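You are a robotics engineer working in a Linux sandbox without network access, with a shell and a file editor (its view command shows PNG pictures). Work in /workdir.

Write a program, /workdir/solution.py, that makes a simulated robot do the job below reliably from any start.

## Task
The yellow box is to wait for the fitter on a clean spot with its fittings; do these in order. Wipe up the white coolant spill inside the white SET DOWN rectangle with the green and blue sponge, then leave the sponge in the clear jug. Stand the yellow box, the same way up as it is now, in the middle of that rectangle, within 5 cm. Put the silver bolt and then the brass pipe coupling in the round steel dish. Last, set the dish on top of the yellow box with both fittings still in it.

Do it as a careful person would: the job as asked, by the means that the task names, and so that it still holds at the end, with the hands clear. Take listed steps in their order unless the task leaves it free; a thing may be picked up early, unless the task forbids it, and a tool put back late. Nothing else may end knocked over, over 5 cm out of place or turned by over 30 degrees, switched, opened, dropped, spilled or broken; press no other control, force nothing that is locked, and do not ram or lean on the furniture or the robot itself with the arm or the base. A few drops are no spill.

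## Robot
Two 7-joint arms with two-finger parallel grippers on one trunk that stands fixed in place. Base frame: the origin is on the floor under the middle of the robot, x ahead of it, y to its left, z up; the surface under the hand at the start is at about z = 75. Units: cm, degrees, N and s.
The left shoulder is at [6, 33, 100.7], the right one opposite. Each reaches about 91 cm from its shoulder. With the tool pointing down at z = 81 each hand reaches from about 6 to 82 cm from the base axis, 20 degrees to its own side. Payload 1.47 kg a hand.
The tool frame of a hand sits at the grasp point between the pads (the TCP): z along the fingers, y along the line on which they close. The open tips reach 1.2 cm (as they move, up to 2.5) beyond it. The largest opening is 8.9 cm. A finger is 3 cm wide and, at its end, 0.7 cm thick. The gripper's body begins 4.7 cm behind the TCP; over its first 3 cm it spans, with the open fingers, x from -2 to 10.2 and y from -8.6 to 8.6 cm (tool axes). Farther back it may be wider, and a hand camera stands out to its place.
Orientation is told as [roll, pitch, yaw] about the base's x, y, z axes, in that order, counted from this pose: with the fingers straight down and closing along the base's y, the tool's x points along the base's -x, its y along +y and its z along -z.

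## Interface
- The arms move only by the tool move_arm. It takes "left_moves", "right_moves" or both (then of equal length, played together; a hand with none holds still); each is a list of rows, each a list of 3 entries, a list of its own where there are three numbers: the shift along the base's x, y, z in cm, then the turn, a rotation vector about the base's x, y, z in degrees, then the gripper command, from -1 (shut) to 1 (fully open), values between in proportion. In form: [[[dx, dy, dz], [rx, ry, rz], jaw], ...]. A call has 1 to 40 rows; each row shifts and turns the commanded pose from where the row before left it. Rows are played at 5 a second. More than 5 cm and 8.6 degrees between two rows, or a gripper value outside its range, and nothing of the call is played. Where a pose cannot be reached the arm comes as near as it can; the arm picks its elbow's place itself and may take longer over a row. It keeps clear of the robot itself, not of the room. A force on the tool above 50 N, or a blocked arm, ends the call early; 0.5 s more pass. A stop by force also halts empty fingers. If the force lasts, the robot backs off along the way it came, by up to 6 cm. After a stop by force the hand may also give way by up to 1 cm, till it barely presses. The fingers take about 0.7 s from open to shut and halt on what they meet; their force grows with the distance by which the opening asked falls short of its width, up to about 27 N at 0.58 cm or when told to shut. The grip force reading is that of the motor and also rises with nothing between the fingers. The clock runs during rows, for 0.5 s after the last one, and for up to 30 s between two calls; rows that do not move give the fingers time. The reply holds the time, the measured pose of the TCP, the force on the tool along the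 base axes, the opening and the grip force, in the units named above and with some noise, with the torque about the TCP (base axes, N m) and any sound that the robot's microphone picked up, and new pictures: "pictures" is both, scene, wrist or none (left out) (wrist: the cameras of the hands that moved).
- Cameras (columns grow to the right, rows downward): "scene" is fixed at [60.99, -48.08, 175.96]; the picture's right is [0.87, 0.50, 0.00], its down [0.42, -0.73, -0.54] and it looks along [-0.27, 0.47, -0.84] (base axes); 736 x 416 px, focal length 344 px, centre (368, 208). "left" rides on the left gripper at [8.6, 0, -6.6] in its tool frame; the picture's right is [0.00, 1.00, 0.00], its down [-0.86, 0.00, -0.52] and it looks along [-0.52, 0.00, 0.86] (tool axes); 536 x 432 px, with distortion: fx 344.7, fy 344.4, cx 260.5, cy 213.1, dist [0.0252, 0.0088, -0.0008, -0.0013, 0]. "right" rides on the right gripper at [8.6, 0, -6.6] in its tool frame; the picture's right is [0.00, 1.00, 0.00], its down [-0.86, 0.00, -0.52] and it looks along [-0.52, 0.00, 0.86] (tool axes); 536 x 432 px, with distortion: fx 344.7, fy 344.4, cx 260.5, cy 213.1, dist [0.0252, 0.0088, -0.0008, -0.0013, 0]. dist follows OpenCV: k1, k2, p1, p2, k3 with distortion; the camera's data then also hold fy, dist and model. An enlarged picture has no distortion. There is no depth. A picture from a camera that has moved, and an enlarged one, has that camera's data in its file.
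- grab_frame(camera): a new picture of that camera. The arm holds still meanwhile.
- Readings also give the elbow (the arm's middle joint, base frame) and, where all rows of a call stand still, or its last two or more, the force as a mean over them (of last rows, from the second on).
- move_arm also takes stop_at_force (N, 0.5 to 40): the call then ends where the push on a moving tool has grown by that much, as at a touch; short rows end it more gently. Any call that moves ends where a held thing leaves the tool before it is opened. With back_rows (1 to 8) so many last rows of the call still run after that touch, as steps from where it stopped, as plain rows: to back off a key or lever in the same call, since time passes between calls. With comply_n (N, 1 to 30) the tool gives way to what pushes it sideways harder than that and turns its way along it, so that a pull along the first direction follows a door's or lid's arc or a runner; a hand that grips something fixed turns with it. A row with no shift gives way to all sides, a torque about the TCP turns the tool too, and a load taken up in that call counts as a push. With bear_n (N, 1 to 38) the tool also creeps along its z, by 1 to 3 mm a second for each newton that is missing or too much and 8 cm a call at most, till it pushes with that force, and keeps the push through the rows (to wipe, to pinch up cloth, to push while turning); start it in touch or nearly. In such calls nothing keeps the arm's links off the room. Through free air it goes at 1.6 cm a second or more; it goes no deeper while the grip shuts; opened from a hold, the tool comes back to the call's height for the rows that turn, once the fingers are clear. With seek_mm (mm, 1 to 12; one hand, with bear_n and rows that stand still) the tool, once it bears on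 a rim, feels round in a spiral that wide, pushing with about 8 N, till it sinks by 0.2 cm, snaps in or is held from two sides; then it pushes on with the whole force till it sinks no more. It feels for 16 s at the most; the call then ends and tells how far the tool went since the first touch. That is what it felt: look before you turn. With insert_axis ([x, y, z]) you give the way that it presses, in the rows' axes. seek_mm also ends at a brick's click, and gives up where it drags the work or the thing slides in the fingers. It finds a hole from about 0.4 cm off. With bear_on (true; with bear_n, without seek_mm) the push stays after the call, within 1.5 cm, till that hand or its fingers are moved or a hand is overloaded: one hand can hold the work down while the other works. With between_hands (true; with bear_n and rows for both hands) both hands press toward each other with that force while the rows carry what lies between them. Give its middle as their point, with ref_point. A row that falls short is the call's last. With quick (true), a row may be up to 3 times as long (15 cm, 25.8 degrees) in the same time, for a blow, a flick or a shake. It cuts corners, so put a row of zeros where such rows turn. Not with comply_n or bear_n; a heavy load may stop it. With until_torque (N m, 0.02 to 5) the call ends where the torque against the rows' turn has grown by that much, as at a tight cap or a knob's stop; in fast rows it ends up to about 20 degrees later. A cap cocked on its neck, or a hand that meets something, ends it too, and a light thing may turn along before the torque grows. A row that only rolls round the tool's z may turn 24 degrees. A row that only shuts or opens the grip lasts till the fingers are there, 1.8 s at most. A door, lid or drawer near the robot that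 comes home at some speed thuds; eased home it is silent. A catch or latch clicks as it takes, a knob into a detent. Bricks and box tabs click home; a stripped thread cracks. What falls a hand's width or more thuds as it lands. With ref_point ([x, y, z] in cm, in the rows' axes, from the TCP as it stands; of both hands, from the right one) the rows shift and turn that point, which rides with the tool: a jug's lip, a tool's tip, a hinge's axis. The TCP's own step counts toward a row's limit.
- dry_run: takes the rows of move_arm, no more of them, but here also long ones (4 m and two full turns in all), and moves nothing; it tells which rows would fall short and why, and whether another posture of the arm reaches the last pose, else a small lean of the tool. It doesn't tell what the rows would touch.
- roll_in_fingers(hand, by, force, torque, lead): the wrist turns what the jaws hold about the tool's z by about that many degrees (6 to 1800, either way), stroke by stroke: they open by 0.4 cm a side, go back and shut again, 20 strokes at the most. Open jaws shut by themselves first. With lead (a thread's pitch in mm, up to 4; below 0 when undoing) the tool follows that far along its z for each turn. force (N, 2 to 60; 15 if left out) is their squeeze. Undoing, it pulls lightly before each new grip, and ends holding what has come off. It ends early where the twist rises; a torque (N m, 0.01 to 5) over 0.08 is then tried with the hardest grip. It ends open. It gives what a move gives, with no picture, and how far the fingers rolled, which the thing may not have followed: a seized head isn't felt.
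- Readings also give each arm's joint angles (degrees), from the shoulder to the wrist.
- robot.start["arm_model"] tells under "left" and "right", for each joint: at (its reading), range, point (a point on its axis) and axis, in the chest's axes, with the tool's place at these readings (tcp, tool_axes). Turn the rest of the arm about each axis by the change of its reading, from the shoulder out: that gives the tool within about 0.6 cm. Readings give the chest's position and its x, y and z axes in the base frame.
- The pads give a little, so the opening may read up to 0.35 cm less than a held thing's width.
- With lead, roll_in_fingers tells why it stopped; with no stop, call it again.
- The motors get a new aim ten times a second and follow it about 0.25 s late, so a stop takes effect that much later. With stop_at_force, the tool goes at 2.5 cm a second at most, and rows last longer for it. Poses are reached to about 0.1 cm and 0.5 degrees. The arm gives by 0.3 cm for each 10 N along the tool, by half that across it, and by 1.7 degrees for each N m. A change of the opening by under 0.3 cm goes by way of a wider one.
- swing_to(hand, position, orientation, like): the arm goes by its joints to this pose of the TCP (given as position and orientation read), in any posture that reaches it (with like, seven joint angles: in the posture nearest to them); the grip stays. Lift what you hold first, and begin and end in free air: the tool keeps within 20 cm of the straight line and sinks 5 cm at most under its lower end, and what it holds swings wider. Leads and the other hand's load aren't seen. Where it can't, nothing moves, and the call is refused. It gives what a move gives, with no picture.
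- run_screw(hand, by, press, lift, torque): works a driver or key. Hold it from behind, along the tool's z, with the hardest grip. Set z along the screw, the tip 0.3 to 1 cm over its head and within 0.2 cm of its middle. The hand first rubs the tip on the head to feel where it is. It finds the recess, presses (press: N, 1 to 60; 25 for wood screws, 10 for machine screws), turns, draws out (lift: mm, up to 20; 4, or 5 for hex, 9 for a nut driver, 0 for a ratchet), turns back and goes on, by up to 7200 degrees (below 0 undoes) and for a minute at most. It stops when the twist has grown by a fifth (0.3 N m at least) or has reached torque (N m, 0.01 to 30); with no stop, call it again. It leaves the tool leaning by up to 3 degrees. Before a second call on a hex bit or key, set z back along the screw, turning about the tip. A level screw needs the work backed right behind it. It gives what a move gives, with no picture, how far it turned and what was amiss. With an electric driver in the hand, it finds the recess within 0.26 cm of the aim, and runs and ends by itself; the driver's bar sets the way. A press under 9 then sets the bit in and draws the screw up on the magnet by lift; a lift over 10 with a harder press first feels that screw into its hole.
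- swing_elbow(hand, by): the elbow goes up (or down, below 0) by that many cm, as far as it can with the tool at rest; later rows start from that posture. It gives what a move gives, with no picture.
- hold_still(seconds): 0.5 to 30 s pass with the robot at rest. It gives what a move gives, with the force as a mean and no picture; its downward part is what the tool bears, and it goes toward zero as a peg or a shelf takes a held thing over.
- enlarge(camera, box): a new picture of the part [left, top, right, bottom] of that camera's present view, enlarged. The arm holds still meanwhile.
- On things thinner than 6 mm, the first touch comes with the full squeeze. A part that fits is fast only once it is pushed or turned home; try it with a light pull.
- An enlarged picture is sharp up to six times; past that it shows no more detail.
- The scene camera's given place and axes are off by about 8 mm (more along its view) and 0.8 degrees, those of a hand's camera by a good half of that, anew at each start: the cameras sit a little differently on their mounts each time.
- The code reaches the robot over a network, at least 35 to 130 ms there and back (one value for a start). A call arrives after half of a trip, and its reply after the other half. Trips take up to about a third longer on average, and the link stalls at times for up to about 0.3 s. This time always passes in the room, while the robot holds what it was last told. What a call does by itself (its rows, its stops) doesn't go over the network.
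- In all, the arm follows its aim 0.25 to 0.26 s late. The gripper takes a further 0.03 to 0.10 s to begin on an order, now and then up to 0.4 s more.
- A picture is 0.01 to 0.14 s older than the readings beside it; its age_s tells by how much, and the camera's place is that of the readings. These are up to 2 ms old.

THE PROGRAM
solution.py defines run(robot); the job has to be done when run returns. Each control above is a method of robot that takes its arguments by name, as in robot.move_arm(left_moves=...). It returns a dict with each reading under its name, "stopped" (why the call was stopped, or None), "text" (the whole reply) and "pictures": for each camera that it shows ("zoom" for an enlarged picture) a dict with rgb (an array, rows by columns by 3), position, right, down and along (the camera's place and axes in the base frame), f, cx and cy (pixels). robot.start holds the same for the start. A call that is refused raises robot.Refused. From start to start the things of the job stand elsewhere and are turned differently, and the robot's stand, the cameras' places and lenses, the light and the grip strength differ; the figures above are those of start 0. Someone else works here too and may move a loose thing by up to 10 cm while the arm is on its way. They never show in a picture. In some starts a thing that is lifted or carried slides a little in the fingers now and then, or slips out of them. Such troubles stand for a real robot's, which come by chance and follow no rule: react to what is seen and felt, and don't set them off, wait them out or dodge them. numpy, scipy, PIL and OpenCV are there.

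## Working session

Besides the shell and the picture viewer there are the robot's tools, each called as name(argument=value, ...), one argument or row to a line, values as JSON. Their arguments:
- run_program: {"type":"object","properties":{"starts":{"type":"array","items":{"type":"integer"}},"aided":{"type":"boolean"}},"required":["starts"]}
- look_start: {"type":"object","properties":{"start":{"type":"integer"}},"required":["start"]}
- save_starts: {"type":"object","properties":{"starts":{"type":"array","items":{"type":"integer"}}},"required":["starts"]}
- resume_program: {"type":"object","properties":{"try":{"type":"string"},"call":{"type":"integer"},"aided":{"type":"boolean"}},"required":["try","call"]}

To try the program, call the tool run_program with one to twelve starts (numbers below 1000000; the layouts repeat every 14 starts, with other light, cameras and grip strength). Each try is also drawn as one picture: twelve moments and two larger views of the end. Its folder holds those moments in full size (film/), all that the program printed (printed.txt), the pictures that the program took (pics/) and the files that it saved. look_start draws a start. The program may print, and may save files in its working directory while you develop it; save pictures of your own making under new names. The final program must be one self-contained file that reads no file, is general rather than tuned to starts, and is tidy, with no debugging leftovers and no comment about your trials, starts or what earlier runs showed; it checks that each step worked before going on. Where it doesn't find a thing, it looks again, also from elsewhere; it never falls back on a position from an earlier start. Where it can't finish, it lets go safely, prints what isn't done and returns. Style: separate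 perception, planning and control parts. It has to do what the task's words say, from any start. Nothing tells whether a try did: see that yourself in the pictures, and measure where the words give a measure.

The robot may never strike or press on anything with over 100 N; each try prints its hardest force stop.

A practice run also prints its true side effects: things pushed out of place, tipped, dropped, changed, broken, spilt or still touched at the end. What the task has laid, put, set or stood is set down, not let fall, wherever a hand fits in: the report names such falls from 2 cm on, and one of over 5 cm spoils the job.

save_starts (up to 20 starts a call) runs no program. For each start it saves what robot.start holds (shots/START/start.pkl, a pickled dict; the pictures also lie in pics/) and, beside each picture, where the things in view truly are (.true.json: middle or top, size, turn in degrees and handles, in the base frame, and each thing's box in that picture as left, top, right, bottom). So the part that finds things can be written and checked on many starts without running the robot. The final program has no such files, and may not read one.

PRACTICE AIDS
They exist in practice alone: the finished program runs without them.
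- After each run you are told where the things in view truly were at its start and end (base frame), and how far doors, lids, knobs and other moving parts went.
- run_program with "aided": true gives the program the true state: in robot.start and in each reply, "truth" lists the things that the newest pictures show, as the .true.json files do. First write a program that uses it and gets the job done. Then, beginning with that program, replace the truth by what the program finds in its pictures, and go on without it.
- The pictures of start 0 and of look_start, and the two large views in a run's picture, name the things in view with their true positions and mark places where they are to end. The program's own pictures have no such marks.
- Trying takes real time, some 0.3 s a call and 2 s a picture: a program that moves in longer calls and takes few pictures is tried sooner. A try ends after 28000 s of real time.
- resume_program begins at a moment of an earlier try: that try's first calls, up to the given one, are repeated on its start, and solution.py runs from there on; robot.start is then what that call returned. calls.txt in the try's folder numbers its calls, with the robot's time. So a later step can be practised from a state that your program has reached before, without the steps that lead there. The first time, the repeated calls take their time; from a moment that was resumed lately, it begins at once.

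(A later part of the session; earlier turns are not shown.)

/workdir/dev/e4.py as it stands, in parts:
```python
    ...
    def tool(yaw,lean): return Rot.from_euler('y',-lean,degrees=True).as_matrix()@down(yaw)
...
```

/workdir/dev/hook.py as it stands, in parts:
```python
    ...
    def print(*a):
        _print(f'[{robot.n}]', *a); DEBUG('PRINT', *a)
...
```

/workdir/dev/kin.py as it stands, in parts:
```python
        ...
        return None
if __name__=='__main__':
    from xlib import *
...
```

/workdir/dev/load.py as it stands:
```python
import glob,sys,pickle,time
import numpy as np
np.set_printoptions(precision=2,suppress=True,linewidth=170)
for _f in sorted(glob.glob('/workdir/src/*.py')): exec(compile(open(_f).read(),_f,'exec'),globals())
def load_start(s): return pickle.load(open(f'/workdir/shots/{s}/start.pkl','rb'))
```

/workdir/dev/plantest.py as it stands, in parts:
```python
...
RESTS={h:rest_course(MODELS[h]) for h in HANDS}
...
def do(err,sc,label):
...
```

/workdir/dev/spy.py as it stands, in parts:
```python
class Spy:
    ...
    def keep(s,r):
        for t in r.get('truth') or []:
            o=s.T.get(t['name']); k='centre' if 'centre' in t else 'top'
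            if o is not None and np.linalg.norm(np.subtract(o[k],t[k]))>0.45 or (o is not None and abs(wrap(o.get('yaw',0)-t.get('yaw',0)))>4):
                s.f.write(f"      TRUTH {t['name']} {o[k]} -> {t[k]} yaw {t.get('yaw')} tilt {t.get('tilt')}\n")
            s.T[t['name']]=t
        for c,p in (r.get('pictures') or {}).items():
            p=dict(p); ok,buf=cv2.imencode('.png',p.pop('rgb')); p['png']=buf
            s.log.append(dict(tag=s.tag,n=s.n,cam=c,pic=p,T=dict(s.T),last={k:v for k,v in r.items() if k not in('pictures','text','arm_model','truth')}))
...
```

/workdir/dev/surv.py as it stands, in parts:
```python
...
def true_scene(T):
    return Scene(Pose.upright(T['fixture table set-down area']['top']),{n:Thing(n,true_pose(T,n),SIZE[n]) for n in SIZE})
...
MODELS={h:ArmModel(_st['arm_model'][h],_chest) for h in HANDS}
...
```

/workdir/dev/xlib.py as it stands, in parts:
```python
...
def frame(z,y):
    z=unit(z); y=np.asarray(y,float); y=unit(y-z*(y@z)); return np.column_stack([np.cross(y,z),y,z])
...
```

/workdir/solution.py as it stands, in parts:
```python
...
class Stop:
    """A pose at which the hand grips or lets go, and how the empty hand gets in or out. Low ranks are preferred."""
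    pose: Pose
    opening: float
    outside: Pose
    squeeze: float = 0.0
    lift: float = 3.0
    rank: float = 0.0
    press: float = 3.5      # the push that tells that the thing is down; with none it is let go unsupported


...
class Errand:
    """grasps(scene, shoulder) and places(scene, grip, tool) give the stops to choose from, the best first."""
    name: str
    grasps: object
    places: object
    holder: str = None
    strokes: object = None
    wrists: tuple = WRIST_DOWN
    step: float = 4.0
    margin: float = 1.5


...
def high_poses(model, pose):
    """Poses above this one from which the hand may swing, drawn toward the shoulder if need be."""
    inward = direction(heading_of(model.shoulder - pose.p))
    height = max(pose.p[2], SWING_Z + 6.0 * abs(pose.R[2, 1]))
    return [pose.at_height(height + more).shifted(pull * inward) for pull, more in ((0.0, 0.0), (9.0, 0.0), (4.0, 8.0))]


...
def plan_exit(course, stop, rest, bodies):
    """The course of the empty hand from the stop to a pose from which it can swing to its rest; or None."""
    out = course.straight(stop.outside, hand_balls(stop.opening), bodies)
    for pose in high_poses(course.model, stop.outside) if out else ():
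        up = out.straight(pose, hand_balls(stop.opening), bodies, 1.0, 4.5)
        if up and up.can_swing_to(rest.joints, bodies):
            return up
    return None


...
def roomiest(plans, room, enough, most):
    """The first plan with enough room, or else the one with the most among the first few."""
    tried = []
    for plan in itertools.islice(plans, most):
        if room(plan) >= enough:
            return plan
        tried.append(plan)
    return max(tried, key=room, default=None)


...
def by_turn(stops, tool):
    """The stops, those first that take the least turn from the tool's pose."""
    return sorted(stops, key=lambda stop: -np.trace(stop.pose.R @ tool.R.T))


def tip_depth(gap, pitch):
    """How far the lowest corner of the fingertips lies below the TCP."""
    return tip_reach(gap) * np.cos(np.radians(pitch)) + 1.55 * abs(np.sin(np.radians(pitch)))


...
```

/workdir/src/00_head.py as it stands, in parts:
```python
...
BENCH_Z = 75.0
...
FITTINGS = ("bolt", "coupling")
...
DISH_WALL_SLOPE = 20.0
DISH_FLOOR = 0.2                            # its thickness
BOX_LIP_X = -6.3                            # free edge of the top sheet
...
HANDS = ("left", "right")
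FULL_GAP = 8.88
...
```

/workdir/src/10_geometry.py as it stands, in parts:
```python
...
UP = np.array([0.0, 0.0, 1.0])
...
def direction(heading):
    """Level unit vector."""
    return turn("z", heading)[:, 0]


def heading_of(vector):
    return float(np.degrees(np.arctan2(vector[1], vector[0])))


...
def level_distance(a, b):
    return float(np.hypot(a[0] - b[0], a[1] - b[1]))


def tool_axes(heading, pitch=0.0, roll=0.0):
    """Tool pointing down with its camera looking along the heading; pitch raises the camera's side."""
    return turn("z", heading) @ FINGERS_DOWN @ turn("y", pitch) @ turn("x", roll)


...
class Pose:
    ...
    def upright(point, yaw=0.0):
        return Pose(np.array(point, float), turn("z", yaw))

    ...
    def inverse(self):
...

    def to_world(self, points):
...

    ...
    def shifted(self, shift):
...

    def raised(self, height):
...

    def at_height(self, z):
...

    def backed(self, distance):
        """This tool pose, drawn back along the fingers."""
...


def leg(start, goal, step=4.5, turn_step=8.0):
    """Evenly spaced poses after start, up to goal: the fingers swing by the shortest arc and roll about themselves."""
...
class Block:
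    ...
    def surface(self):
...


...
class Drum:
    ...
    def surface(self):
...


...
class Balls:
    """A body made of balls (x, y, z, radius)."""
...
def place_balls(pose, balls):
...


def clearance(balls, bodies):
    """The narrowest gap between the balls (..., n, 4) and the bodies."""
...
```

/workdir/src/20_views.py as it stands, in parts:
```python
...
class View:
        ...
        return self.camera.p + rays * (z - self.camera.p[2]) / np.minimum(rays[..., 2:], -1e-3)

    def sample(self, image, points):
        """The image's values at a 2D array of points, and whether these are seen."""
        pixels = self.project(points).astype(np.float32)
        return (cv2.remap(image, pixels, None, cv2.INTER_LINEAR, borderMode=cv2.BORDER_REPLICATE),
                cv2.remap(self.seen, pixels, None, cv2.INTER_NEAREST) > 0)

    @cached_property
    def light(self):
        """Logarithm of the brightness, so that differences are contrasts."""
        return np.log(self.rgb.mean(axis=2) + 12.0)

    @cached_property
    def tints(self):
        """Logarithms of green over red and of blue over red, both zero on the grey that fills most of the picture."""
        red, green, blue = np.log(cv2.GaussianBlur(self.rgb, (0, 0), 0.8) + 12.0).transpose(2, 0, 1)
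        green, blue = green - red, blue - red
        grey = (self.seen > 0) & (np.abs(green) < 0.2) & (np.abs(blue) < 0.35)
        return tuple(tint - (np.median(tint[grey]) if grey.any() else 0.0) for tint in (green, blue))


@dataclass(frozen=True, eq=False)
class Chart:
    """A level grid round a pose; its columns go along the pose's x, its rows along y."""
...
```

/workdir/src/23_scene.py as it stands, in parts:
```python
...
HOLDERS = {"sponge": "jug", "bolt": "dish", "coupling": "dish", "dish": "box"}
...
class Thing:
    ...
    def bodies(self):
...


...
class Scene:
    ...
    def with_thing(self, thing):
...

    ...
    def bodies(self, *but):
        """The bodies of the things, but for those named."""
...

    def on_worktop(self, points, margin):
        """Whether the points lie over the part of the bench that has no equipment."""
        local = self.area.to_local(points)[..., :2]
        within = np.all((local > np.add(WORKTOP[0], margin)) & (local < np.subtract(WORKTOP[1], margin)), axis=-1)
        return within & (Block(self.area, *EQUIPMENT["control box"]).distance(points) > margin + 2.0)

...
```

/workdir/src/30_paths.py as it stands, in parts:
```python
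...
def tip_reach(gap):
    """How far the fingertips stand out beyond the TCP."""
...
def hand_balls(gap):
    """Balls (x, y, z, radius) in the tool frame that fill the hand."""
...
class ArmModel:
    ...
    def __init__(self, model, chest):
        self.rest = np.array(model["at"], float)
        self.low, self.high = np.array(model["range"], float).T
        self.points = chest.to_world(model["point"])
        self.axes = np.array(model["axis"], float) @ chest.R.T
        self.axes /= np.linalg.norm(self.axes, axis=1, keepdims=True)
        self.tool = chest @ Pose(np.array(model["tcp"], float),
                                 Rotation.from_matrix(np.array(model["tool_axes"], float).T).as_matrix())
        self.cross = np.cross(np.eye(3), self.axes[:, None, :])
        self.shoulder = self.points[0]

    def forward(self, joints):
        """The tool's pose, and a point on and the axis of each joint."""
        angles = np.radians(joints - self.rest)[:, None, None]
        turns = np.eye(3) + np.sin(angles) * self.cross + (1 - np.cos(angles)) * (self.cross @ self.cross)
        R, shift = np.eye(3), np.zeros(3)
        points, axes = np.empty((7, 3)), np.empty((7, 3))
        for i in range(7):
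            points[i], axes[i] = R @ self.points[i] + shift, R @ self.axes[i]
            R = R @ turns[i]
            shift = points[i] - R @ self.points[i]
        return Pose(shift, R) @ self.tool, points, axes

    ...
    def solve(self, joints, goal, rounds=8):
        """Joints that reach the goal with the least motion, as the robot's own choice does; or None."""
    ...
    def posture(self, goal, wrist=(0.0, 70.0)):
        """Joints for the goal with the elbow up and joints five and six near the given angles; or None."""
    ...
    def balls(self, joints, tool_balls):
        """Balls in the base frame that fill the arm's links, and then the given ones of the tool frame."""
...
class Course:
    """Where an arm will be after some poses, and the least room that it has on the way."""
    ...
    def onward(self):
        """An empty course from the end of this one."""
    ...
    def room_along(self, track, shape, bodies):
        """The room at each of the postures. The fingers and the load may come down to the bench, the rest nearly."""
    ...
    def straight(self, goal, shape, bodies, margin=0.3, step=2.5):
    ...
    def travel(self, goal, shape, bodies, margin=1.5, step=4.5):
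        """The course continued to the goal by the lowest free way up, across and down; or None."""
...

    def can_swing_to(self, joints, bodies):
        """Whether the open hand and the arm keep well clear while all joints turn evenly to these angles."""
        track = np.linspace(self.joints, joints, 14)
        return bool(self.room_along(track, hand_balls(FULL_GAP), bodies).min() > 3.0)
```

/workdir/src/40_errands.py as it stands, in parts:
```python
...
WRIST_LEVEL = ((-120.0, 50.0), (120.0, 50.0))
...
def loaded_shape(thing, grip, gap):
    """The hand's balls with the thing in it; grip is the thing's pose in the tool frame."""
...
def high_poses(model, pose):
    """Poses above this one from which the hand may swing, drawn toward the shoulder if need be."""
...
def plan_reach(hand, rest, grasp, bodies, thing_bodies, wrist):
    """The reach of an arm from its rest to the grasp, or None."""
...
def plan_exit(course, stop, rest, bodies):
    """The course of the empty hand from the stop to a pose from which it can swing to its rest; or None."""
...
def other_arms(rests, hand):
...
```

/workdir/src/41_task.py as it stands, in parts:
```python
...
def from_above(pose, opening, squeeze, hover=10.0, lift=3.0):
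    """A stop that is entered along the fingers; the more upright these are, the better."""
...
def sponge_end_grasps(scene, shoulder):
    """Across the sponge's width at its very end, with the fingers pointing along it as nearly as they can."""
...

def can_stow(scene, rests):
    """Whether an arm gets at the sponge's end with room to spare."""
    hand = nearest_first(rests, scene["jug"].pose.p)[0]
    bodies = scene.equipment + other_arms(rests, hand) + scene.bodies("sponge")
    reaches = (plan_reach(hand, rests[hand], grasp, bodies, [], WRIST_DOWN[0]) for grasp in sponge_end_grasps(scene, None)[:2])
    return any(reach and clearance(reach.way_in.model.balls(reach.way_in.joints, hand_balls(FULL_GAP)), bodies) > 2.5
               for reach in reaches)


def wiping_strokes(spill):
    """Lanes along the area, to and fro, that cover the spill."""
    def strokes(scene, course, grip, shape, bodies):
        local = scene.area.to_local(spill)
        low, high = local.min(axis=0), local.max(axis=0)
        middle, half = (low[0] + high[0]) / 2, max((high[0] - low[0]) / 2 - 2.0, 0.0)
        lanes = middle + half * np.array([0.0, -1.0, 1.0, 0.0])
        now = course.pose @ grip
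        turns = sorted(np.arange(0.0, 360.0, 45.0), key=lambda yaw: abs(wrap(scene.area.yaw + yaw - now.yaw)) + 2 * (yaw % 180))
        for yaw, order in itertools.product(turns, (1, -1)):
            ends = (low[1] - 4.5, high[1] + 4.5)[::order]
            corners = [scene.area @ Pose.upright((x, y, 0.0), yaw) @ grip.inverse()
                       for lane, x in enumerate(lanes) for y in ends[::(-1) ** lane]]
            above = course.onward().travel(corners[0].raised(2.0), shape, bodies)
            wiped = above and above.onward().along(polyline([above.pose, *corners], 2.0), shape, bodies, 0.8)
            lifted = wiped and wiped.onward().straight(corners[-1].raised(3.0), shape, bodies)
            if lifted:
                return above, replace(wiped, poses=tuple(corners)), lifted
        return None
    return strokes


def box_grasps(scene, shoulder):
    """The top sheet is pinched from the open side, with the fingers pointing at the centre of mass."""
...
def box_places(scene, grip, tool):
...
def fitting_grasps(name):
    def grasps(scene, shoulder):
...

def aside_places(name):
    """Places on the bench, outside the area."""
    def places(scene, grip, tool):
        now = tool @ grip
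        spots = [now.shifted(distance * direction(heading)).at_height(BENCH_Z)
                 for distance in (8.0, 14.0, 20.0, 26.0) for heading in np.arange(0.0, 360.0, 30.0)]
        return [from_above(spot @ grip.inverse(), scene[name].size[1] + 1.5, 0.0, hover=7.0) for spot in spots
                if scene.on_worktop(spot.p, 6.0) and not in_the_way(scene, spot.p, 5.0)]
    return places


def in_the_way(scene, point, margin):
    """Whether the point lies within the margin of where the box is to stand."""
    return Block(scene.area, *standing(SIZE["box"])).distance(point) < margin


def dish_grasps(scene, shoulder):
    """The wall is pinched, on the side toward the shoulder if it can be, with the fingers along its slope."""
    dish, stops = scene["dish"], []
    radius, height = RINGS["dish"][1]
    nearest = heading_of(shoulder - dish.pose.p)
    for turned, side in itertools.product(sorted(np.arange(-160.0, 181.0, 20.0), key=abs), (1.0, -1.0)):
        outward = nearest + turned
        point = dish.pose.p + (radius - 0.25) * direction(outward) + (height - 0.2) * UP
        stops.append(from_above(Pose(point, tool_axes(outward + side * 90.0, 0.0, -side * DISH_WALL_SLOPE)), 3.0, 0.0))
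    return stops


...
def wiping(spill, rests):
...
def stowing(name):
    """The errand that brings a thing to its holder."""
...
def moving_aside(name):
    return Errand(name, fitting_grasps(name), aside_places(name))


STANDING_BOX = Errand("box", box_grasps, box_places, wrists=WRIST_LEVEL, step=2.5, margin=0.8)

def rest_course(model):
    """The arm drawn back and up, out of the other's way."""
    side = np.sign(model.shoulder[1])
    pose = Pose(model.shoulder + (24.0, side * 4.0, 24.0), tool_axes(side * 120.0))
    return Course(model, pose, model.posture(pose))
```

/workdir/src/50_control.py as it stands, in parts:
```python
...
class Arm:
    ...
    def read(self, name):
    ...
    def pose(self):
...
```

```bash
cd /workdir; python3 - <<'E'
def sub(path,a,b,n=1):
    s=open(path).read(); assert s.count(a)>=1,(path,a); open(path,'w').write(s.replace(a,b) if n==0 else s.replace(a,b,n))
sub('dev/spy.py','''            o=s.T.get(t['name']);''','''            if t['name'] not in ('sponge','measuring jug','yellow box','bolt','steel parts dish','brass coupling','fixture table set-down area'): continue
            o=s.T.get(t['name']);''')
sub('src/00_head.py','DISH_FLOOR = 0.2                            # its thickness','DISH_FLOOR = 1.4                            # its height above the foot')
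sub('src/41_task.py','(radius - 0.25) * direction(outward) + (height - 0.2) * UP','(radius - 0.2) * direction(outward) + (height - 0.05) * UP')
E
cat > dev/tr.sh <<'E'
#!/bin/bash
# tr.sh run_dir [from to]: compact trace
awk -v a=${2:-0} -v b=${3:-99999} '/^[0-9]/{n=$1} n>=a&&n<=b' /workdir/runs/$1/trace.txt | grep -v "grab_frame" | sed -E "s/move_arm //; s/_moves//; s/stopped in row//; s/the force on the tool changed by as much as was asked.*/TOUCH/; s/ T\[[^]]*\]//; s/'stop_at_force'/F/; s/\{'like'[^}]*\}//; s/ \((left|right) hand\)//" | cut -c1-${W:-200}
E
chmod +x dev/tr.sh
python3 - <<'E'
__name__='x'
exec(open('/workdir/dev/plantest.py').read())
sc=true_scene(LAY[7]); sc=replace(sc,things={n:t for n,t in sc.things.items() if n!='sponge'})
for hand in HANDS:
  rest=RESTS[hand]; bodies=sc.equipment+other_arms(RESTS,hand)+sc.bodies('box')
  for i,g in enumerate(box_grasps(sc,None)):
    o=[]
    for w in WRIST_LEVEL:
        r=plan_reach(hand,rest,g,bodies,sc['box'].bodies,w)
        q=rest.model.posture(g.pose,w); q2=rest.model.posture(g.outside,w); q3=rest.model.posture(high_poses(rest.model,g.outside)[0],w)
        o.append((bool(r),None if q is None else q.round().astype(int).tolist(),q2 is not None,q3 is not None))
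    print(hand,i,round(heading_of(g.pose.R[:,2])),o)
E
```

```text
left 0 0 [(False, [72, 71, 3, 41, -99, 75, -157], True, True), (False, None, False, False)]
left 1 0 [(False, [72, 71, 3, 41, -99, 75, 23], True, True), (False, None, False, False)]
left 2 -10 [(True, [70, 57, 1, 65, -108, 66, -145], True, True), (False, None, False, False)]
left 3 -10 [(True, [70, 57, 1, 65, -108, 66, 35], True, True), (False, None, False, False)]
left 4 10 [(False, None, False, False), (False, None, False, False)]
left 5 10 [(False, None, False, False), (False, None, False, False)]
left 6 -20 [(True, [68, 48, 0, 78, -119, 57, -135], True, True), (False, None, False, False)]
left 7 -20 [(True, [68, 48, 0, 78, -119, 57, 45], True, True), (False, None, False, False)]
left 8 20 [(False, None, False, False), (False, None, False, False)]
left 9 20 [(False, None, False, False), (False, None, False, False)]
right 0 0 [(False, None, False, False), (False, None, False, True)]
right 1 0 [(False, None, False, False), (False, None, False, True)]
right 2 -10 [(False, [7, -19, -2, 170, -163, 62, 81], False, True), (False, None, False, False)]
right 3 -10 [(False, [7, -19, -2, 170, -163, 62, -99], False, True), (False, None, False, False)]
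right 4 10 [(False, None, False, False), (False, [-19, -17, 2, 168, 150, 65, 104], False, True)]
right 5 10 [(False, None, False, False), (False, [-19, -17, 2, 168, 150, 65, -76], False, True)]
right 6 -20 [(False, [19, -16, -3, 168, -140, 68, 72], False, True), (False, None, False, False)]
right 7 -20 [(False, [19, -16, -3, 168, -140, 68, -108], False, True), (False, None, False, False)]
right 8 20 [(False, None, False, False), (False, [-30, -12, 3, 165, 129, 72, 111], False, True)]
right 9 20 [(False, None, False, False), (False, [-30, -12, 3, 165, 129, 72, -69], False, True)]
```

```bash
cd /workdir; python3 - <<'E'
__name__='x'
exec(open('/workdir/dev/plantest.py').read())
sc=true_scene(LAY[7]); sc=replace(sc,things={n:t for n,t in sc.things.items() if n!='sponge'})
do(replace(STANDING_BOX,wrists=((0.,-60.),(60.,-60.),(-60.,-60.))),sc,'box')
for hand in HANDS:
  rest=RESTS[hand]; others=other_arms(RESTS,hand); bodies=sc.equipment+others+sc.bodies('box')
  for i,g in enumerate(box_grasps(sc,None)):
    for w in WRIST_LEVEL+((0.,-60.),):
        r=plan_reach(hand,rest,g,bodies,sc['box'].bodies,w)
        if not r: continue
        grip=g.pose.inverse()@sc['box'].pose; shape=loaded_shape(sc['box'],grip,0)
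        pl=box_places(sc,grip,None)[0]
        q=r.way_in.joints; out=[]
        for p in leg(g.pose.raised(4),pl.pose.raised(4),2.5)+leg(pl.pose.raised(4),pl.pose,2.5)+leg(pl.pose,pl.outside,2.5):
            q2=rest.model.solve(q,p)
            if q2 is None: out.append('X'); break
            q=q2; out.append((q.round().astype(int).tolist(),round(float(r.way_in.room_along([q],hand_balls(0),bodies)[0]),1),rest.model.forward(q)[1][4].round().tolist()))
        print(hand,i,w,out[0],out[-5],out[-1],sep='\n    ')
E
```

```text
   box: right [ 49. -37.  96.] tilt90 hd-70 q[ -55   31   23  158  -54  -85 -102] -> [53. 10. 96.] tilt90 hd-70 rows32 top113 room 1.8/1.8 t0.2
left
    2
    (-120.0, 50.0)
    ([72, 48, -5, 73, -105, 62, -144], 10.8, [26.0, -22.0, 105.0])
    ([58, -3, -27, 153, -156, 64, -102], 1.5, [29.0, 19.0, 104.0])
    ([60, -19, -22, 170, -149, 69, -110], 1.6, [21.0, 21.0, 104.0])
left
    3
    (-120.0, 50.0)
    ([72, 48, -5, 73, -105, 62, 36], 10.8, [26.0, -22.0, 105.0])
    ([58, -3, -27, 153, -156, 64, 78], 1.5, [29.0, 19.0, 104.0])
    ([60, -19, -22, 170, -149, 69, 70], 1.6, [21.0, 21.0, 104.0])
left
    6
    (-120.0, 50.0)
    ([70, 41, -5, 85, -117, 54, -134], 11.9, [28.0, -18.0, 106.0])
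    ([52, -5, -29, 156, -176, 61, -94], 1.7, [30.0, 23.0, 104.0])
    ([49, -25, -28, 173, -177, 61, -103], 2.0, [22.0, 27.0, 104.0])
left
    7
    (-120.0, 50.0)
    ([70, 41, -5, 85, -117, 54, 46], 11.9, [28.0, -18.0, 106.0])
    ([52, -5, -29, 156, -176, 61, 86], 1.7, [30.0, 23.0, 104.0])
    ([49, -25, -28, 173, -177, 61, 77], 2.0, [22.0, 27.0, 104.0])
right
    8
    (0.0, -60.0)
    ([-55, 20, 27, 161, -48, -83, -96], 7.9, [26.0, -43.0, 93.0])
    ([21, 57, 47, 112, 24, -88, -133], -3.5, [28.0, 7.0, 91.0])
    ([20, 54, 51, 127, 28, -101, -129], 2.3, [20.0, 3.0, 91.0])
right
    9
    (0.0, -60.0)
    ([-55, 20, 28, 161, -48, -83, 84], 7.9, [26.0, -43.0, 93.0])
    ([21, 57, 47, 112, 24, -88, 47], -3.5, [28.0, 7.0, 91.0])
    ([20, 54, 51, 127, 28, -101, 51], 2.3, [20.0, 3.0, 91.0])
```

```bash
cd /workdir; python3 - <<'E'
__name__='x'
exec(open('/workdir/dev/plantest.py').read())
sc=true_scene(LAY[7]); sc=replace(sc,things={n:t for n,t in sc.things.items() if n!='sponge'})
hand='left'
rest=RESTS[hand]; others=other_arms(RESTS,hand); bodies=sc.equipment+others+sc.bodies('box')
for i in (2,3,6):
    g=box_grasps(sc,None)[i]
    r=plan_reach(hand,rest,g,bodies,sc['box'].bodies,WRIST_LEVEL[0])
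    grip=g.pose.inverse()@sc['box'].pose; shape=loaded_shape(sc['box'],grip,0)
    c=r.way_in.straight(g.pose.raised(2),shape,bodies).onward()
    for pl in box_places(sc,grip,None)[:6]:
        a=c.travel(pl.pose.raised(2),shape,bodies,0.8,2.5)
        d=a and a.straight(pl.pose,shape,bodies)
        o=d and d.straight(pl.outside,hand_balls(2),bodies)
        e=d and plan_exit(d,pl,rest,bodies)
        print(i,round((pl.pose@grip).yaw),clearance(place_balls(pl.pose,shape),bodies).round(1),c.model.solve(c.joints,pl.pose,20) is not None,bool(a),bool(d),bool(o),bool(e),d and d.joints.round())
E
```

```text
2 0 1.5 True True True True False [  58.   -3.  -27.  153. -156.   64. -102.]
2 8 1.5 True True True True False [  61.    0.  -24.  151. -141.   67. -108.]
2 -8 1.5 True False False False False None
2 0 1.5 True True True True False [  57.   -0.  -27.  151. -157.   63. -101.]
2 8 1.3 True True True True False [  60.    2.  -24.  148. -143.   65. -107.]
2 -8 1.3 True False False False False None
3 0 1.5 True True True True False [  58.   -3.  -27.  153. -156.   64.   78.]
3 8 1.5 True True True True False [  61.    0.  -24.  151. -141.   67.   72.]
3 -8 1.5 True False False False False None
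3 0 1.5 True True True True False [  57.   -0.  -27.  151. -157.   63.   79.]
3 8 1.3 True True True True False [  60.    2.  -24.  148. -143.   65.   73.]
3 -8 1.3 True False False False False None
6 0 1.7 True False False False False None
6 8 1.5 True True True True False [  56.   -4.  -26.  155. -160.   63. -101.]
6 -8 2.8 True False False False False None
6 0 1.8 True False False False False None
6 8 1.3 True True True True False [  55.   -2.  -27.  152. -162.   62. -100.]
6 -8 1.3 True False False False False None
```

```bash
cd /workdir; python3 - <<'E'
__name__='x'
exec(open('/workdir/dev/plantest.py').read())
sc=true_scene(LAY[7]); sc=replace(sc,things={n:t for n,t in sc.things.items() if n!='sponge'})
hand='left'
rest=RESTS[hand]; others=other_arms(RESTS,hand); bodies=sc.equipment+others+sc.bodies('box')
for i in (2,):
    g=box_grasps(sc,None)[i]
    r=plan_reach(hand,rest,g,bodies,sc['box'].bodies,WRIST_LEVEL[0])
    grip=g.pose.inverse()@sc['box'].pose; shape=loaded_shape(sc['box'],grip,0)
    c=r.way_in.straight(g.pose.raised(2),shape,bodies).onward()
    for pl in box_places(sc,grip,None)[:2]:
        a=c.travel(pl.pose.raised(2),shape,bodies,0.8,2.5)
        d=a and a.straight(pl.pose,shape,bodies)
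        o=d and d.straight(pl.outside,hand_balls(2),bodies)
        for hp in high_poses(o.model,pl.outside):
            q=o.joints; print('to',hp.p)
            for p in leg(o.pose,hp):
                q=o.model.solve(q,p); print('  ',None if q is None else q.round())
                if q is None: break
E
```

```text
to [ 44.64  14.39 112.  ]
   [  58.  -30.  -22.  169. -147.   62. -119.]
   [  56.  -38.  -21.  167. -144.   55. -127.]
   [  55.  -43.  -19.  165. -139.   49. -135.]
   [  54.  -47.  -18.  161. -134.   44. -142.]
to [ 36.53  18.3  112.  ]
   [  57.  -36.  -21.  174. -146.   61. -122.]
   [  54.  -52.  -18.  176. -139.   52. -135.]
   [  49.  -66.  -15.  177. -129.   43. -148.]
   [  44.  -77.  -11.  176. -115.   35. -163.]
to [ 41.03  16.13 120.  ]
   [  58.  -32.  -21.  171. -147.   62. -120.]
   [  56.  -42.  -20.  170. -142.   54. -129.]
   [  54.  -49.  -18.  168. -137.   48. -138.]
   [  51.  -54.  -16.  165. -130.   42. -147.]
   [  50.  -58.  -14.  162. -122.   38. -155.]
   [  48.  -60.  -12.  158. -114.   34. -164.]
to [ 44.41  12.79 112.  ]
   [  66.  -22.  -17.  165. -129.   71. -122.]
   [  64.  -30.  -17.  164. -127.   67. -130.]
   [  64.  -36.  -16.  162. -124.   63. -138.]
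   [  63.  -41.  -15.  159. -120.   60. -146.]
to [ 36.45  16.98 112.  ]
   [  66.  -28.  -16.  169. -127.   72. -124.]
   [  65.  -43.  -13.  173. -122.   68. -136.]
   [  64.  -57.  -10.  174. -114.   64. -149.]
   [  64.  -68.   -7.  174. -105.   62. -162.]
to [ 40.88  14.65 120.  ]
   [  66.  -24.  -17.  166. -128.   71. -123.]
   [  65.  -34.  -16.  167. -125.   67. -132.]
   [  64.  -42.  -15.  166. -122.   63. -141.]
   [  63.  -48.  -13.  164. -117.   61. -150.]
   [  63.  -52.  -12.  161. -112.   59. -158.]
   [  63.  -55.  -11.  157. -107.   58. -166.]
```

```bash
cd /workdir; python3 - <<'E'
def sub(path,a,b,n=1):
    s=open(path).read(); assert s.count(a)>=1,(path,a); open(path,'w').write(s.replace(a,b) if n==0 else s.replace(a,b,n))
sub('src/30_paths.py','''    def can_swing_to(self, joints, bodies):
        """Whether the open hand and the arm keep well clear while all joints turn evenly to these angles."""
        track = np.linspace(self.joints, joints, 14)
        return bool(self.room_along(track, hand_balls(FULL_GAP), bodies).min() > 3.0)
''','''    def swings_to(self, goal, bodies):
        """The courses to swing to in turn, so that the open hand and the arm keep well clear on the way to the goal."""
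        for route in ([goal], [self.model.ready, goal]):
            track = np.vstack([np.linspace(a.joints, b.joints, 14) for a, b in zip([self, *route], route)])
            room = self.room_along(track, hand_balls(FULL_GAP), bodies)
            if room.min() > min(3.0, room[0] - 0.1):
                return route
        return None
''')
sub('src/30_paths.py','''    def forward(self, joints):''','''    @cached_property
    def rest(self):
        """The arm drawn back and up, out of the other's way."""
        return self.waiting(24.0, 4.0, 24.0)

    @cached_property
    def ready(self):
        """The hand high over the middle of the bench."""
        return self.waiting(36.0, -20.0, 22.0)

    def waiting(self, ahead, outward, up):
        side = np.sign(self.shoulder[1])
        pose = Pose(self.shoulder + (ahead, side * outward, up), tool_axes(side * 120.0))
        return Course(self, pose, self.posture(pose))

    def forward(self, joints):''')
sub('src/30_paths.py','self.rest = np.array(model["at"], float)','self.zero = np.array(model["at"], float)')
sub('src/30_paths.py','np.radians(joints - self.rest)','np.radians(joints - self.zero)')
s=open('src/41_task.py').read()
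s=s[:s.index('\n\ndef rest_course')]
open('src/41_task.py','w').write(s)
E
cat > src/40_errands.py <<'E'


# ======================================================================================================
# Planning: errands, each of which takes a thing and puts it down elsewhere
# ======================================================================================================

SWING_Z = BENCH_Z + 31.0                    # the empty hand swings only from this height up
ROOMY = 1.5                                 # a plan with this much room needs no better one
WRIST_DOWN = ((0.0, 70.0),)                 # joints five and six to start from, for a hand that points down
WRIST_LEVEL = ((-120.0, 50.0), (120.0, 50.0))


@dataclass(frozen=True, eq=False)
class Stop:
    """A pose at which the hand grips or lets go, and how the empty hand gets in or out."""
    pose: Pose
    opening: float
    outside: Pose
    squeeze: float = 0.0    # the opening asked for in the grip
    lift: float = 3.0       # the full hand comes and goes straight over this height
    press: float = 3.5      # the push that tells that the thing is down; with none it is let go unsupported
    rank: float = 0.0       # the lower, the better

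    def moved(self, change):
        return replace(self, pose=change @ self.pose, outside=change @ self.outside)


@dataclass(frozen=True, eq=False)
class Errand:
    """grasps(scene, shoulder) and places(scene, grip, tool) give the stops to choose from, the best first."""
    name: str
    grasps: object
    places: object
    holder: str = None
    strokes: object = None  # what is done with the thing on the way
    drags: bool = False     # the thing isn't lifted, but slid along under the fingertips
    wrists: tuple = WRIST_DOWN
    step: float = 4.0
    margin: float = 1.5


@dataclass(frozen=True, eq=False)
class Reach:
    """The way of the empty hand: swings to above the thing, then rows to the outside of the grasp and into it."""
    hand: str
    grasp: Stop
    swings: list
    way_down: Course
    way_in: Course


@dataclass(frozen=True, eq=False)
class Delivery:
    """The way of the full hand to just above the place."""
    place: Stop
    across: Course
    room: float


@dataclass(frozen=True, eq=False)
class Planner:
    """Plans for one arm, while the other is at rest."""
    models: dict
    hand: str
    scene: Scene

    @property
    def model(self):
        return self.models[self.hand]

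    @cached_property
    def fixed(self):
        coarse = np.array([(3.0, 0.0, -5.0, 9.0), (0.0, 0.0, -17.0, 6.0)])
        others = [model for model in self.models.values() if model is not self.model]
        return self.scene.equipment + [Balls(model.balls(model.rest.joints, coarse)) for model in others]

    def bodies(self, *but):
        return self.fixed + self.scene.bodies(*but)

    def around(self, name, *but):
        """The bodies that are left when the thing is taken with what is in it."""
        return self.bodies(name, *self.scene.contents(name), *but)

    def reach(self, name, grasp, wrist):
        """The reach from the arm's rest to the grasp, or None."""
        narrow, wide = hand_balls(grasp.opening), hand_balls(FULL_GAP)
        beside = self.bodies(name, self.scene[name].stowed and HOLDERS[name])
        if clearance(place_balls(grasp.pose, narrow), beside) < 0.3:
            return None
        for pose in high_poses(self.model, grasp.outside):
            joints = self.model.posture(pose, wrist)
            if joints is None:
                continue
            entry = Course(self.model, pose, joints)
            way_down = entry.straight(grasp.outside, wide, self.bodies(), 1.0, 4.5)
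            way_in = way_down and way_down.onward().straight(grasp.pose, narrow, beside)
            swings = way_in and self.model.rest.swings_to(entry, self.bodies())
            if swings:
                return Reach(self.hand, grasp, swings, way_down, way_in)
        return None

    def way_out(self, course, stop, beside, afterwards):
        """The course of the empty hand from the stop to a pose from which it can swing to its rest; or None."""
        out = course.straight(stop.outside, hand_balls(stop.opening), beside)
        for pose in high_poses(self.model, stop.outside) if out else ():
            up = out.straight(pose, hand_balls(stop.opening), beside, 1.0, 4.5)
            if up and up.swings_to(self.model.rest, afterwards):
                return up
        return None

    def delivery(self, errand, course, grip, gap):
        """A good delivery for a hand that has lifted the thing, or None; grip is the thing's pose in the tool frame."""
        thing = self.scene[errand.name]
        shape, around = loaded_shape(thing, grip, gap), self.around(errand.name)
        beside = self.around(errand.name, errand.holder) + (self.scene["jug"].bodies[1:2] if errand.holder == "jug" else [])

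        def deliveries():
            for place in errand.places(self.scene, grip, course.pose):
                if clearance(place_balls(place.pose, np.vstack([shape, hand_balls(place.opening)])), beside) < 0.3:
                    continue
                if self.model.solve(course.joints, place.pose, rounds=20) is None:
                    continue
                carry = course.straight if errand.drags else course.travel
                across = carry(place.pose.raised(place.lift), shape, around, errand.margin, errand.step)
                down = across and across.straight(place.pose, shape, beside)
                away = down and self.way_out(down, place, beside, around + replace(thing, pose=place.pose @ grip).bodies)
                if away:
                    yield Delivery(place, across, away.room)

        return roomiest(deliveries(), lambda delivery: delivery.room, min(ROOMY, course.room), most=4)

    def strokes(self, errand, course, grip, gap):
        return errand.strokes(self.scene, course, grip, loaded_shape(self.scene[errand.name], grip, gap), self.around(errand.name))

    def whole(self, errand, grasp, wrist):
        """The reach to the grasp, if the whole errand can be done from it; else None."""
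        reach = self.reach(errand.name, grasp, wrist)
        if reach is None:
            return None
        thing = self.scene[errand.name]
        grip = grasp.pose.inverse() @ thing.pose
        clear = self.around(errand.name, thing.stowed and HOLDERS[errand.name])
        course = reach.way_in.straight(grasp.pose.raised(grasp.lift), loaded_shape(thing, grip, grasp.squeeze), clear)
        if course and errand.strokes:
            course = (self.strokes(errand, course, grip, grasp.squeeze) or [None])[-1]
        return reach if course and self.delivery(errand, course.onward(), grip, grasp.squeeze) else None


def plan_errand(errand, scene, models, failed=()):
    """The reach with which one of the arms can do the whole errand, or None. Grasps that have failed come last."""
    def rank(choice):
        pose = choice[1].pose
        return choice[1].rank + sum(np.allclose(pose.R, old.R, atol=0.1) and level_distance(pose.p, old.p) < 1.0 for old in failed)

    planners = [Planner(models, hand, scene) for hand in nearest_first(models, scene[errand.name].pose.p)]
    choices = [(planner, grasp, wrist) for planner in planners
               for grasp in errand.grasps(scene, planner.model.shoulder) for wrist in errand.wrists]
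    reaches = (planner.whole(errand, grasp, wrist) for planner, grasp, wrist in sorted(choices, key=rank))
    return roomiest(filter(None, reaches), lambda reach: reach.way_in.room, ROOMY, most=6)


def roomiest(plans, room, enough, most):
    """The first plan with enough room, or else the one with the most among the first few."""
    tried = []
    for plan in itertools.islice(plans, most):
        if room(plan) >= enough:
            return plan
        tried.append(plan)
    return max(tried, key=room, default=None)


def loaded_shape(thing, grip, gap):
    """The hand's balls with the thing in it."""
    points = replace(thing, pose=Pose.upright((0.0, 0.0, 0.0))).bodies[0].surface()
    return np.vstack([hand_balls(gap), np.insert(grip.to_world(points), 3, 0.0, axis=1)])


def high_poses(model, pose):
    """Poses above this one from which the hand may swing, drawn toward the shoulder if need be."""
    inward = direction(heading_of(model.shoulder - pose.p))
    height = max(pose.p[2], SWING_Z + 6.0 * abs(pose.R[2, 1]))
    return [pose.at_height(height + more).shifted(pull * inward) for pull, more in ((0.0, 0.0), (9.0, 0.0), (4.0, 8.0))]


def nearest_first(models, point):
    return sorted(models, key=lambda hand: level_distance(models[hand].shoulder, point))


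def by_turn(stops, tool):
    """The stops, those first that take the least turn from the tool's pose."""
    return sorted(stops, key=lambda stop: -np.trace(stop.pose.R @ tool.R.T))


def tip_depth(gap, pitch):
    """How far the lowest corner of the fingertips lies below the TCP."""
    return tip_reach(gap) * np.cos(np.radians(pitch)) + 1.55 * abs(np.sin(np.radians(pitch)))
E
python3 - <<'E'
def sub(path,a,b,n=1):
    s=open(path).read(); assert s.count(a)>=1,(path,a); open(path,'w').write(s.replace(a,b) if n==0 else s.replace(a,b,n))
p='/workdir/src/41_task.py'
sub(p,'rests','models',0)
s=open(p).read()
a=s.index('def can_stow'); b=s.index('def wiping_strokes')
s=s[:a]+'''def can_stow(scene, models):
    """Whether the arm on the jug's side gets at the sponge's end with room to spare."""
    planner = Planner(models, nearest_first(models, scene["jug"].pose.p)[0], scene)
    reaches = (planner.reach("sponge", grasp, WRIST_DOWN[0]) for grasp in sponge_end_grasps(scene, None)[:2])
    return any(reach and clearance(planner.model.balls(reach.way_in.joints, hand_balls(FULL_GAP)), planner.bodies("sponge")) > 2.5
               for reach in reaches)


'''+s[b:]
a=s.index('def aside_places'); b=s.index('def in_the_way')
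s=s[:a]+'''def top_presses(name):
    """The fingertips just over the thing's top, in a row along it, and leaning either way if need be."""
    def presses(scene, shoulder):
        thing = scene[name]
        gap = 0.4 * thing.size[0] - 1.4
        poses = [thing.pose @ Pose((thing.size[2] + 0.5) * UP, tool_axes(heading, pitch)).backed(tip_reach(gap))
                 for pitch in (0.0, -15.0, 15.0, -30.0, 30.0) for heading in (90.0, -90.0)]
        return [from_above(pose, gap, gap, lift=0.0) for pose in poses]
    return presses


def open_places(name, lift):
    """Places on the bench with room for an open hand; a fitting's lie outside the place of the box."""
    def places(scene, grip, tool):
        thing, now = scene[name], (tool @ grip).at_height(BENCH_Z)
        spots = [now.shifted(distance * direction(heading))
                 for distance in (6.0, 10.0, 14.0, 20.0, 26.0) for heading in np.arange(0.0, 360.0, 30.0)]
        bodies, hand = scene.equipment + scene.bodies(name), hand_balls(FULL_GAP)
        for spot in spots:
            room = min(clearance(place_balls(spot @ Pose(2.5 * UP, tool_axes(flip)), hand), bodies) for flip in (0.0, 180.0))
            if room > 2.5 and scene.on_worktop(spot.p, 6.0) and not (name in FITTINGS and in_the_way(scene, spot.p, 10.0)):
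                yield from_above(spot @ grip.inverse(), thing.size[1] + 1.5, 0.0, hover=7.0, lift=lift)
    return places


'''+s[b:]
s=s.replace('''    return Errand(name, fitting_grasps(name), aside_places(name))
''','''    return Errand(name, fitting_grasps(name), open_places(name, 3.0))


def dragging(name):
    return Errand(name, top_presses(name), open_places(name, 0.0), drags=True, step=1.0, margin=0.8)
''')
open(p,'w').write(s)
sub('/workdir/src/23_scene.py','''    def on_worktop(self''','''    def contents(self, holder):
        return [name for name, thing in self.things.items() if thing.stowed and HOLDERS[name] == holder]

    def on_worktop(self''')
E
cat > dev/plantest.py <<'E'
exec(open('/workdir/dev/surv.py').read())
def desc(pose):
    z=pose.R[:,2]; return f"{pose.p.round(0)} tilt{np.degrees(np.arccos(-z[2])):.0f} hd{heading_of(-pose.R[:,0]):.0f}"
def do(err,sc,label,quiet=False):
    t0=time.process_time(); r=plan_errand(err,sc,MODELS); t=time.process_time()-t0
    if r is None:
        print(f'   {label}: NONE t{t:.1f}'); return None
    th=sc[err.name]; grip=r.grasp.pose.inverse()@th.pose; P=Planner(MODELS,r.hand,sc)
    c=r.way_in.straight(r.grasp.pose.raised(r.grasp.lift),loaded_shape(th,grip,r.grasp.squeeze),P.around(err.name,th.stowed and HOLDERS[err.name]))
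    if err.strokes: c=P.strokes(err,c,grip,r.grasp.squeeze)[-1]
    d=P.delivery(err,c.onward(),grip,r.grasp.squeeze)
    new=d.place.pose@grip
    if not quiet: print(f"   {label}: {r.hand} {desc(r.grasp.pose)} sw{len(r.swings)} q{r.way_in.joints.round().astype(int)} -> {desc(d.place.pose)} rows{len(d.across.poses)} top{max(p.p[2] for p in d.across.poses):.0f} room {r.way_in.room:.1f}/{d.room:.1f} t{t:.1f}")
    return sc.with_thing(replace(th,pose=Pose.upright(new.p,new.yaw),stowed=bool(err.holder)))
if __name__=='__main__':
  for k in (map(int,sys.argv[1:]) if len(sys.argv)>1 else range(14)):
    sc=true_scene(LAY[k]); print(k,sc.area.p[:2],{n:(*t.pose.p[:2].round(0).tolist(),round(t.pose.yaw)) for n,t in sc.things.items()})
    spill=sc.area.to_world([[-5.5,-6,0],[4.8,2.5,0]])
    s2=do(wiping(spill,MODELS),sc,'wipe')
    if not s2 or k in (12,13):
        s2=do(dragging('sponge'),sc,'drag'); s2=s2 and do(wiping(spill,MODELS),s2,'wipe')
    if s2: do(stowing('sponge'),s2,'stow')
    sc=replace(sc,things={n:t for n,t in sc.things.items() if n!='sponge'})
    sc=do(STANDING_BOX,sc,'box') or sc.with_thing(replace(sc['box'],pose=sc.area))
    for n in (*FITTINGS,'dish'): sc=do(stowing(n),sc,n) or sc
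E
python3 dev/plantest.py 5 7 10 12 13 | cut -c1-190
```

```text
5 [61. 22.] {'sponge': (56.0, -9.0, 1), 'box': (57.0, -27.0, 0), 'jug': (32.0, 20.0, -103), 'dish': (32.0, -24.0, 90), 'bolt': (28.0, -8.0, 27), 'coupling': (47.0, -6.0, 84)}
   wipe: NONE t0.0
   drag: right [56. -8. 81.] tilt15 hd-89 sw1 q[ 33  33  -2  97 -14  58 -52] -> [56. -2. 81.] tilt15 hd-89 rows6 top81 room 2.8/2.8 t0.0
   wipe: left [56. -3. 78.] tilt0 hd1 sw1 q[  36   41    0   89    0   50 -143] -> [64. 13. 78.] tilt0 hd30 rows2 top81 room 3.0/3.0 t1.1
   stow: left [60. 11. 78.] tilt63 hd-150 sw1 q[ 48  38 -10 114 -91  51 147] -> [31. 20. 87.] tilt15 hd-120 rows19 top105 room 3.1/1.7 t0.2
   box: right [ 54. -26.  96.] tilt90 hd-100 sw1 q[  32   -5  -12  157 -147   67   74] -> [59. 23. 96.] tilt90 hd-108 rows20 top98 room 2.2/1.6 t0.2
   bolt: right [28. -8. 78.] tilt0 hd27 sw1 q[  48   -1    0  156    0   25 -159] -> [ 31. -21.  79.] tilt0 hd12 rows4 top86 room 3.6/2.1 t0.1
   coupling: right [47. -6. 78.] tilt0 hd84 sw1 q[ 33  21   0 124   0  35 129] -> [ 33. -25.  79.] tilt0 hd39 rows7 top86 room 9.2/1.6 t0.1
   dish: right [ 39. -21.  79.] tilt20 hd110 sw1 q[ 20  10   0 136   0  54  90] -> [ 55.  19. 101.] tilt20 hd-70 rows33 top105 room 1.0/1.0 t1.4
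7 [56. 12.] {'sponge': (59.0, -2.0, 117), 'box': (52.0, -35.0, 0), 'jug': (29.0, 15.0, -15), 'dish': (32.0, -35.0, -147), 'bolt': (48.0, -10.0, 41), 'coupling': (30.0, -20.0, -3)}
   wipe: right [59. -2. 78.] tilt20 hd117 sw1 q[ 39  43  -4  87 -21  55 112] -> [59.  3. 78.] tilt20 hd-150 rows4 top81 room 2.2/2.2 t1.6
   stow: left [55.  1. 78.] tilt63 hd-150 sw1 q[ 61  42 -11 106 -76  57 142] -> [28. 15. 87.] tilt15 hd180 rows19 top105 room 2.9/2.1 t0.3
   box: NONE t2.5
   bolt: right [ 48. -10.  78.] tilt0 hd41 sw1 q[ 29  20   0 126   0  34 168] -> [ 30. -32.  79.] tilt0 hd41 rows8 top86 room 4.3/2.4 t0.0
   coupling: right [ 30. -20.  78.] tilt0 hd-3 sw1 q[  28  -12    0  168    0   24 -149] -> [ 34. -35.  79.] tilt0 hd-108 rows15 top86 room 2.5/1.5 t0.2
   dish: right [ 28. -41.  79.] tilt20 hd146 sw1 q[-35 -24   5 175  41  35 -31] -> [ 53.   5. 101.] tilt20 hd146 rows27 top105 room 1.8/1.8 t0.2
10 [56. 22.] {'sponge': (58.0, -4.0, 11), 'box': (52.0, -23.0, 0), 'jug': (29.0, 24.0, 57), 'dish': (29.0, -10.0, -141), 'bolt': (48.0, 2.0, 147), 'coupling': (36.0, 9.0, -39)}
   wipe: NONE t0.0
   drag: NONE t0.3
   box: right [ 49. -21.  96.] tilt90 hd-110 sw1 q[  53   -5  -11  157 -116   78   65] -> [53. 22. 96.] tilt90 hd-110 rows20 top100 room 1.8/1.5 t0.3
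   bolt: right [48.  1. 78.] tilt12 hd147 sw1 q[ 37  24   2 123   8  22  64] -> [ 27. -13.  79.] tilt12 hd147 rows7 top86 room 1.4/1.4 t0.2
   coupling: left [36.  9. 78.] tilt0 hd141 sw1 q[ 39   6   0 147   0  27   0] -> [31. -8. 79.] tilt0 hd141 rows5 top86 room 4.7/1.7 t0.0
   dish: right [23. -5. 79.] tilt20 hd-125 sw1 q[ 72  -2  -6 154 -34  38  40] -> [ 49.  19. 101.] tilt20 hd-85 rows21 top105 room 1.7/1.7 t0.2
12 [66. 17.] {'sponge': (54.0, -13.0, 5), 'box': (62.0, -32.0, 0), 'jug': (36.0, 34.0, -4), 'dish': (36.0, -39.0, 7), 'bolt': (46.0, -24.0, -32), 'coupling': (40.0, -10.0, 111)}
   wipe: left [ 54. -13.  78.] tilt35 hd-175 sw1 q[ 59  42 -11  97 -47  30  95] -> [69.  8. 78.] tilt35 hd180 rows1 top81 room 0.8/0.8 t1.5
   drag: right [ 53. -12.  81.] tilt15 hd-85 sw1 q[ 31  25  -3 111 -16  52 -56] -> [56. -7. 81.] tilt15 hd-85 rows6 top81 room 3.6/3.6 t0.1
   wipe: left [56. -8. 78.] tilt0 hd5 sw1 q[  39   47    0   79    0   54 -136] -> [69.  8. 78.] tilt0 hd30 rows2 top81 room 3.0/3.0 t0.9
   stow: left [65.  6. 78.] tilt63 hd-150 sw1 q[ 50  47 -14  98 -82  49 138] -> [35. 34. 87.] tilt15 hd-160 rows16 top101 room 3.1/1.6 t0.0
   box: right [ 60. -31.  96.] tilt90 hd-100 sw1 q[  19    1  -10  150 -158   62   80] -> [64. 18. 96.] tilt90 hd-100 rows20 top98 room 2.2/2.2 t0.1
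   bolt: right [ 46. -24.  78.] tilt0 hd-32 sw1 q[  13    9    0  143    0   28 -135] -> [ 38. -36.  79.] tilt0 hd-32 rows4 top86 room 4.5/2.5 t0.0
   coupling: right [ 40. -10.  78.] tilt0 hd111 sw1 q[ 34  10   0 141   0  29 103] -> [ 34. -40.  79.] tilt0 hd126 rows8 top86 room 9.4/1.9 t0.0
   dish: right [ 40. -45.  79.] tilt20 hd-142 sw1 q[-26  11   2 134  11  53 -70] -> [ 64.  10. 101.] tilt20 hd158 rows29 top105 room 1.6/1.6 t0.9
13 [61. 17.] {'sponge': (57.0, -11.0, 37), 'box': (57.0, -31.0, 0), 'jug': (34.0, 39.0, -157), 'dish': (33.0, -41.0, -174), 'bolt': (31.0, -13.0, 61), 'coupling': (28.0, 17.0, 85)}
   wipe: left [ 57. -11.  78.] tilt20 hd-143 sw1 q[33 61  3 53 17 73 65] -> [59.  3. 78.] tilt20 hd-90 rows1 top81 room 1.2/1.2 t0.6
   drag: right [ 57. -11.  81.] tilt0 hd-53 sw1 q[  23   28    0  107    0   46 -104] -> [60. -6. 81.] tilt0 hd-53 rows6 top81 room 1.6/1.6 t0.0
   wipe: left [60. -6. 78.] tilt0 hd37 sw1 q[  36   52    0   71    0   58 -107] -> [64.  8. 78.] tilt0 hd0 rows1 top81 room 4.6/3.5 t0.4
   stow: left [59.  8. 78.] tilt63 hd180 sw1 q[  26   31    7  124 -135   46  158] -> [34. 39. 87.] tilt15 hd-160 rows19 top105 room 3.0/2.1 t0.1
   box: right [ 54. -30.  96.] tilt90 hd-100 sw1 q[  27   -7  -13  159 -154   65   76] -> [59. 18. 96.] tilt90 hd-100 rows20 top98 room 2.2/2.2 t0.1
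   bolt: right [ 31. -13.  78.] tilt0 hd61 sw1 q[ 38  -4   0 160   0  24 157] -> [ 30. -39.  79.] tilt0 hd61 rows7 top86 room 10.8/2.3 t0.0
   coupling: right [28. 17. 78.] tilt0 hd85 sw1 q[ 66  30   0 110   0  40 161] -> [ 35. -41.  79.] tilt0 hd85 rows15 top86 room 9.0/1.9 t0.2
   dish: right [ 30. -47.  79.] tilt20 hd154 sw1 q[-51 -10  10 162  35  39 -44] -> [ 59.  10. 101.] tilt20 hd154 rows31 top105 room 1.5/1.5 t1.2
```

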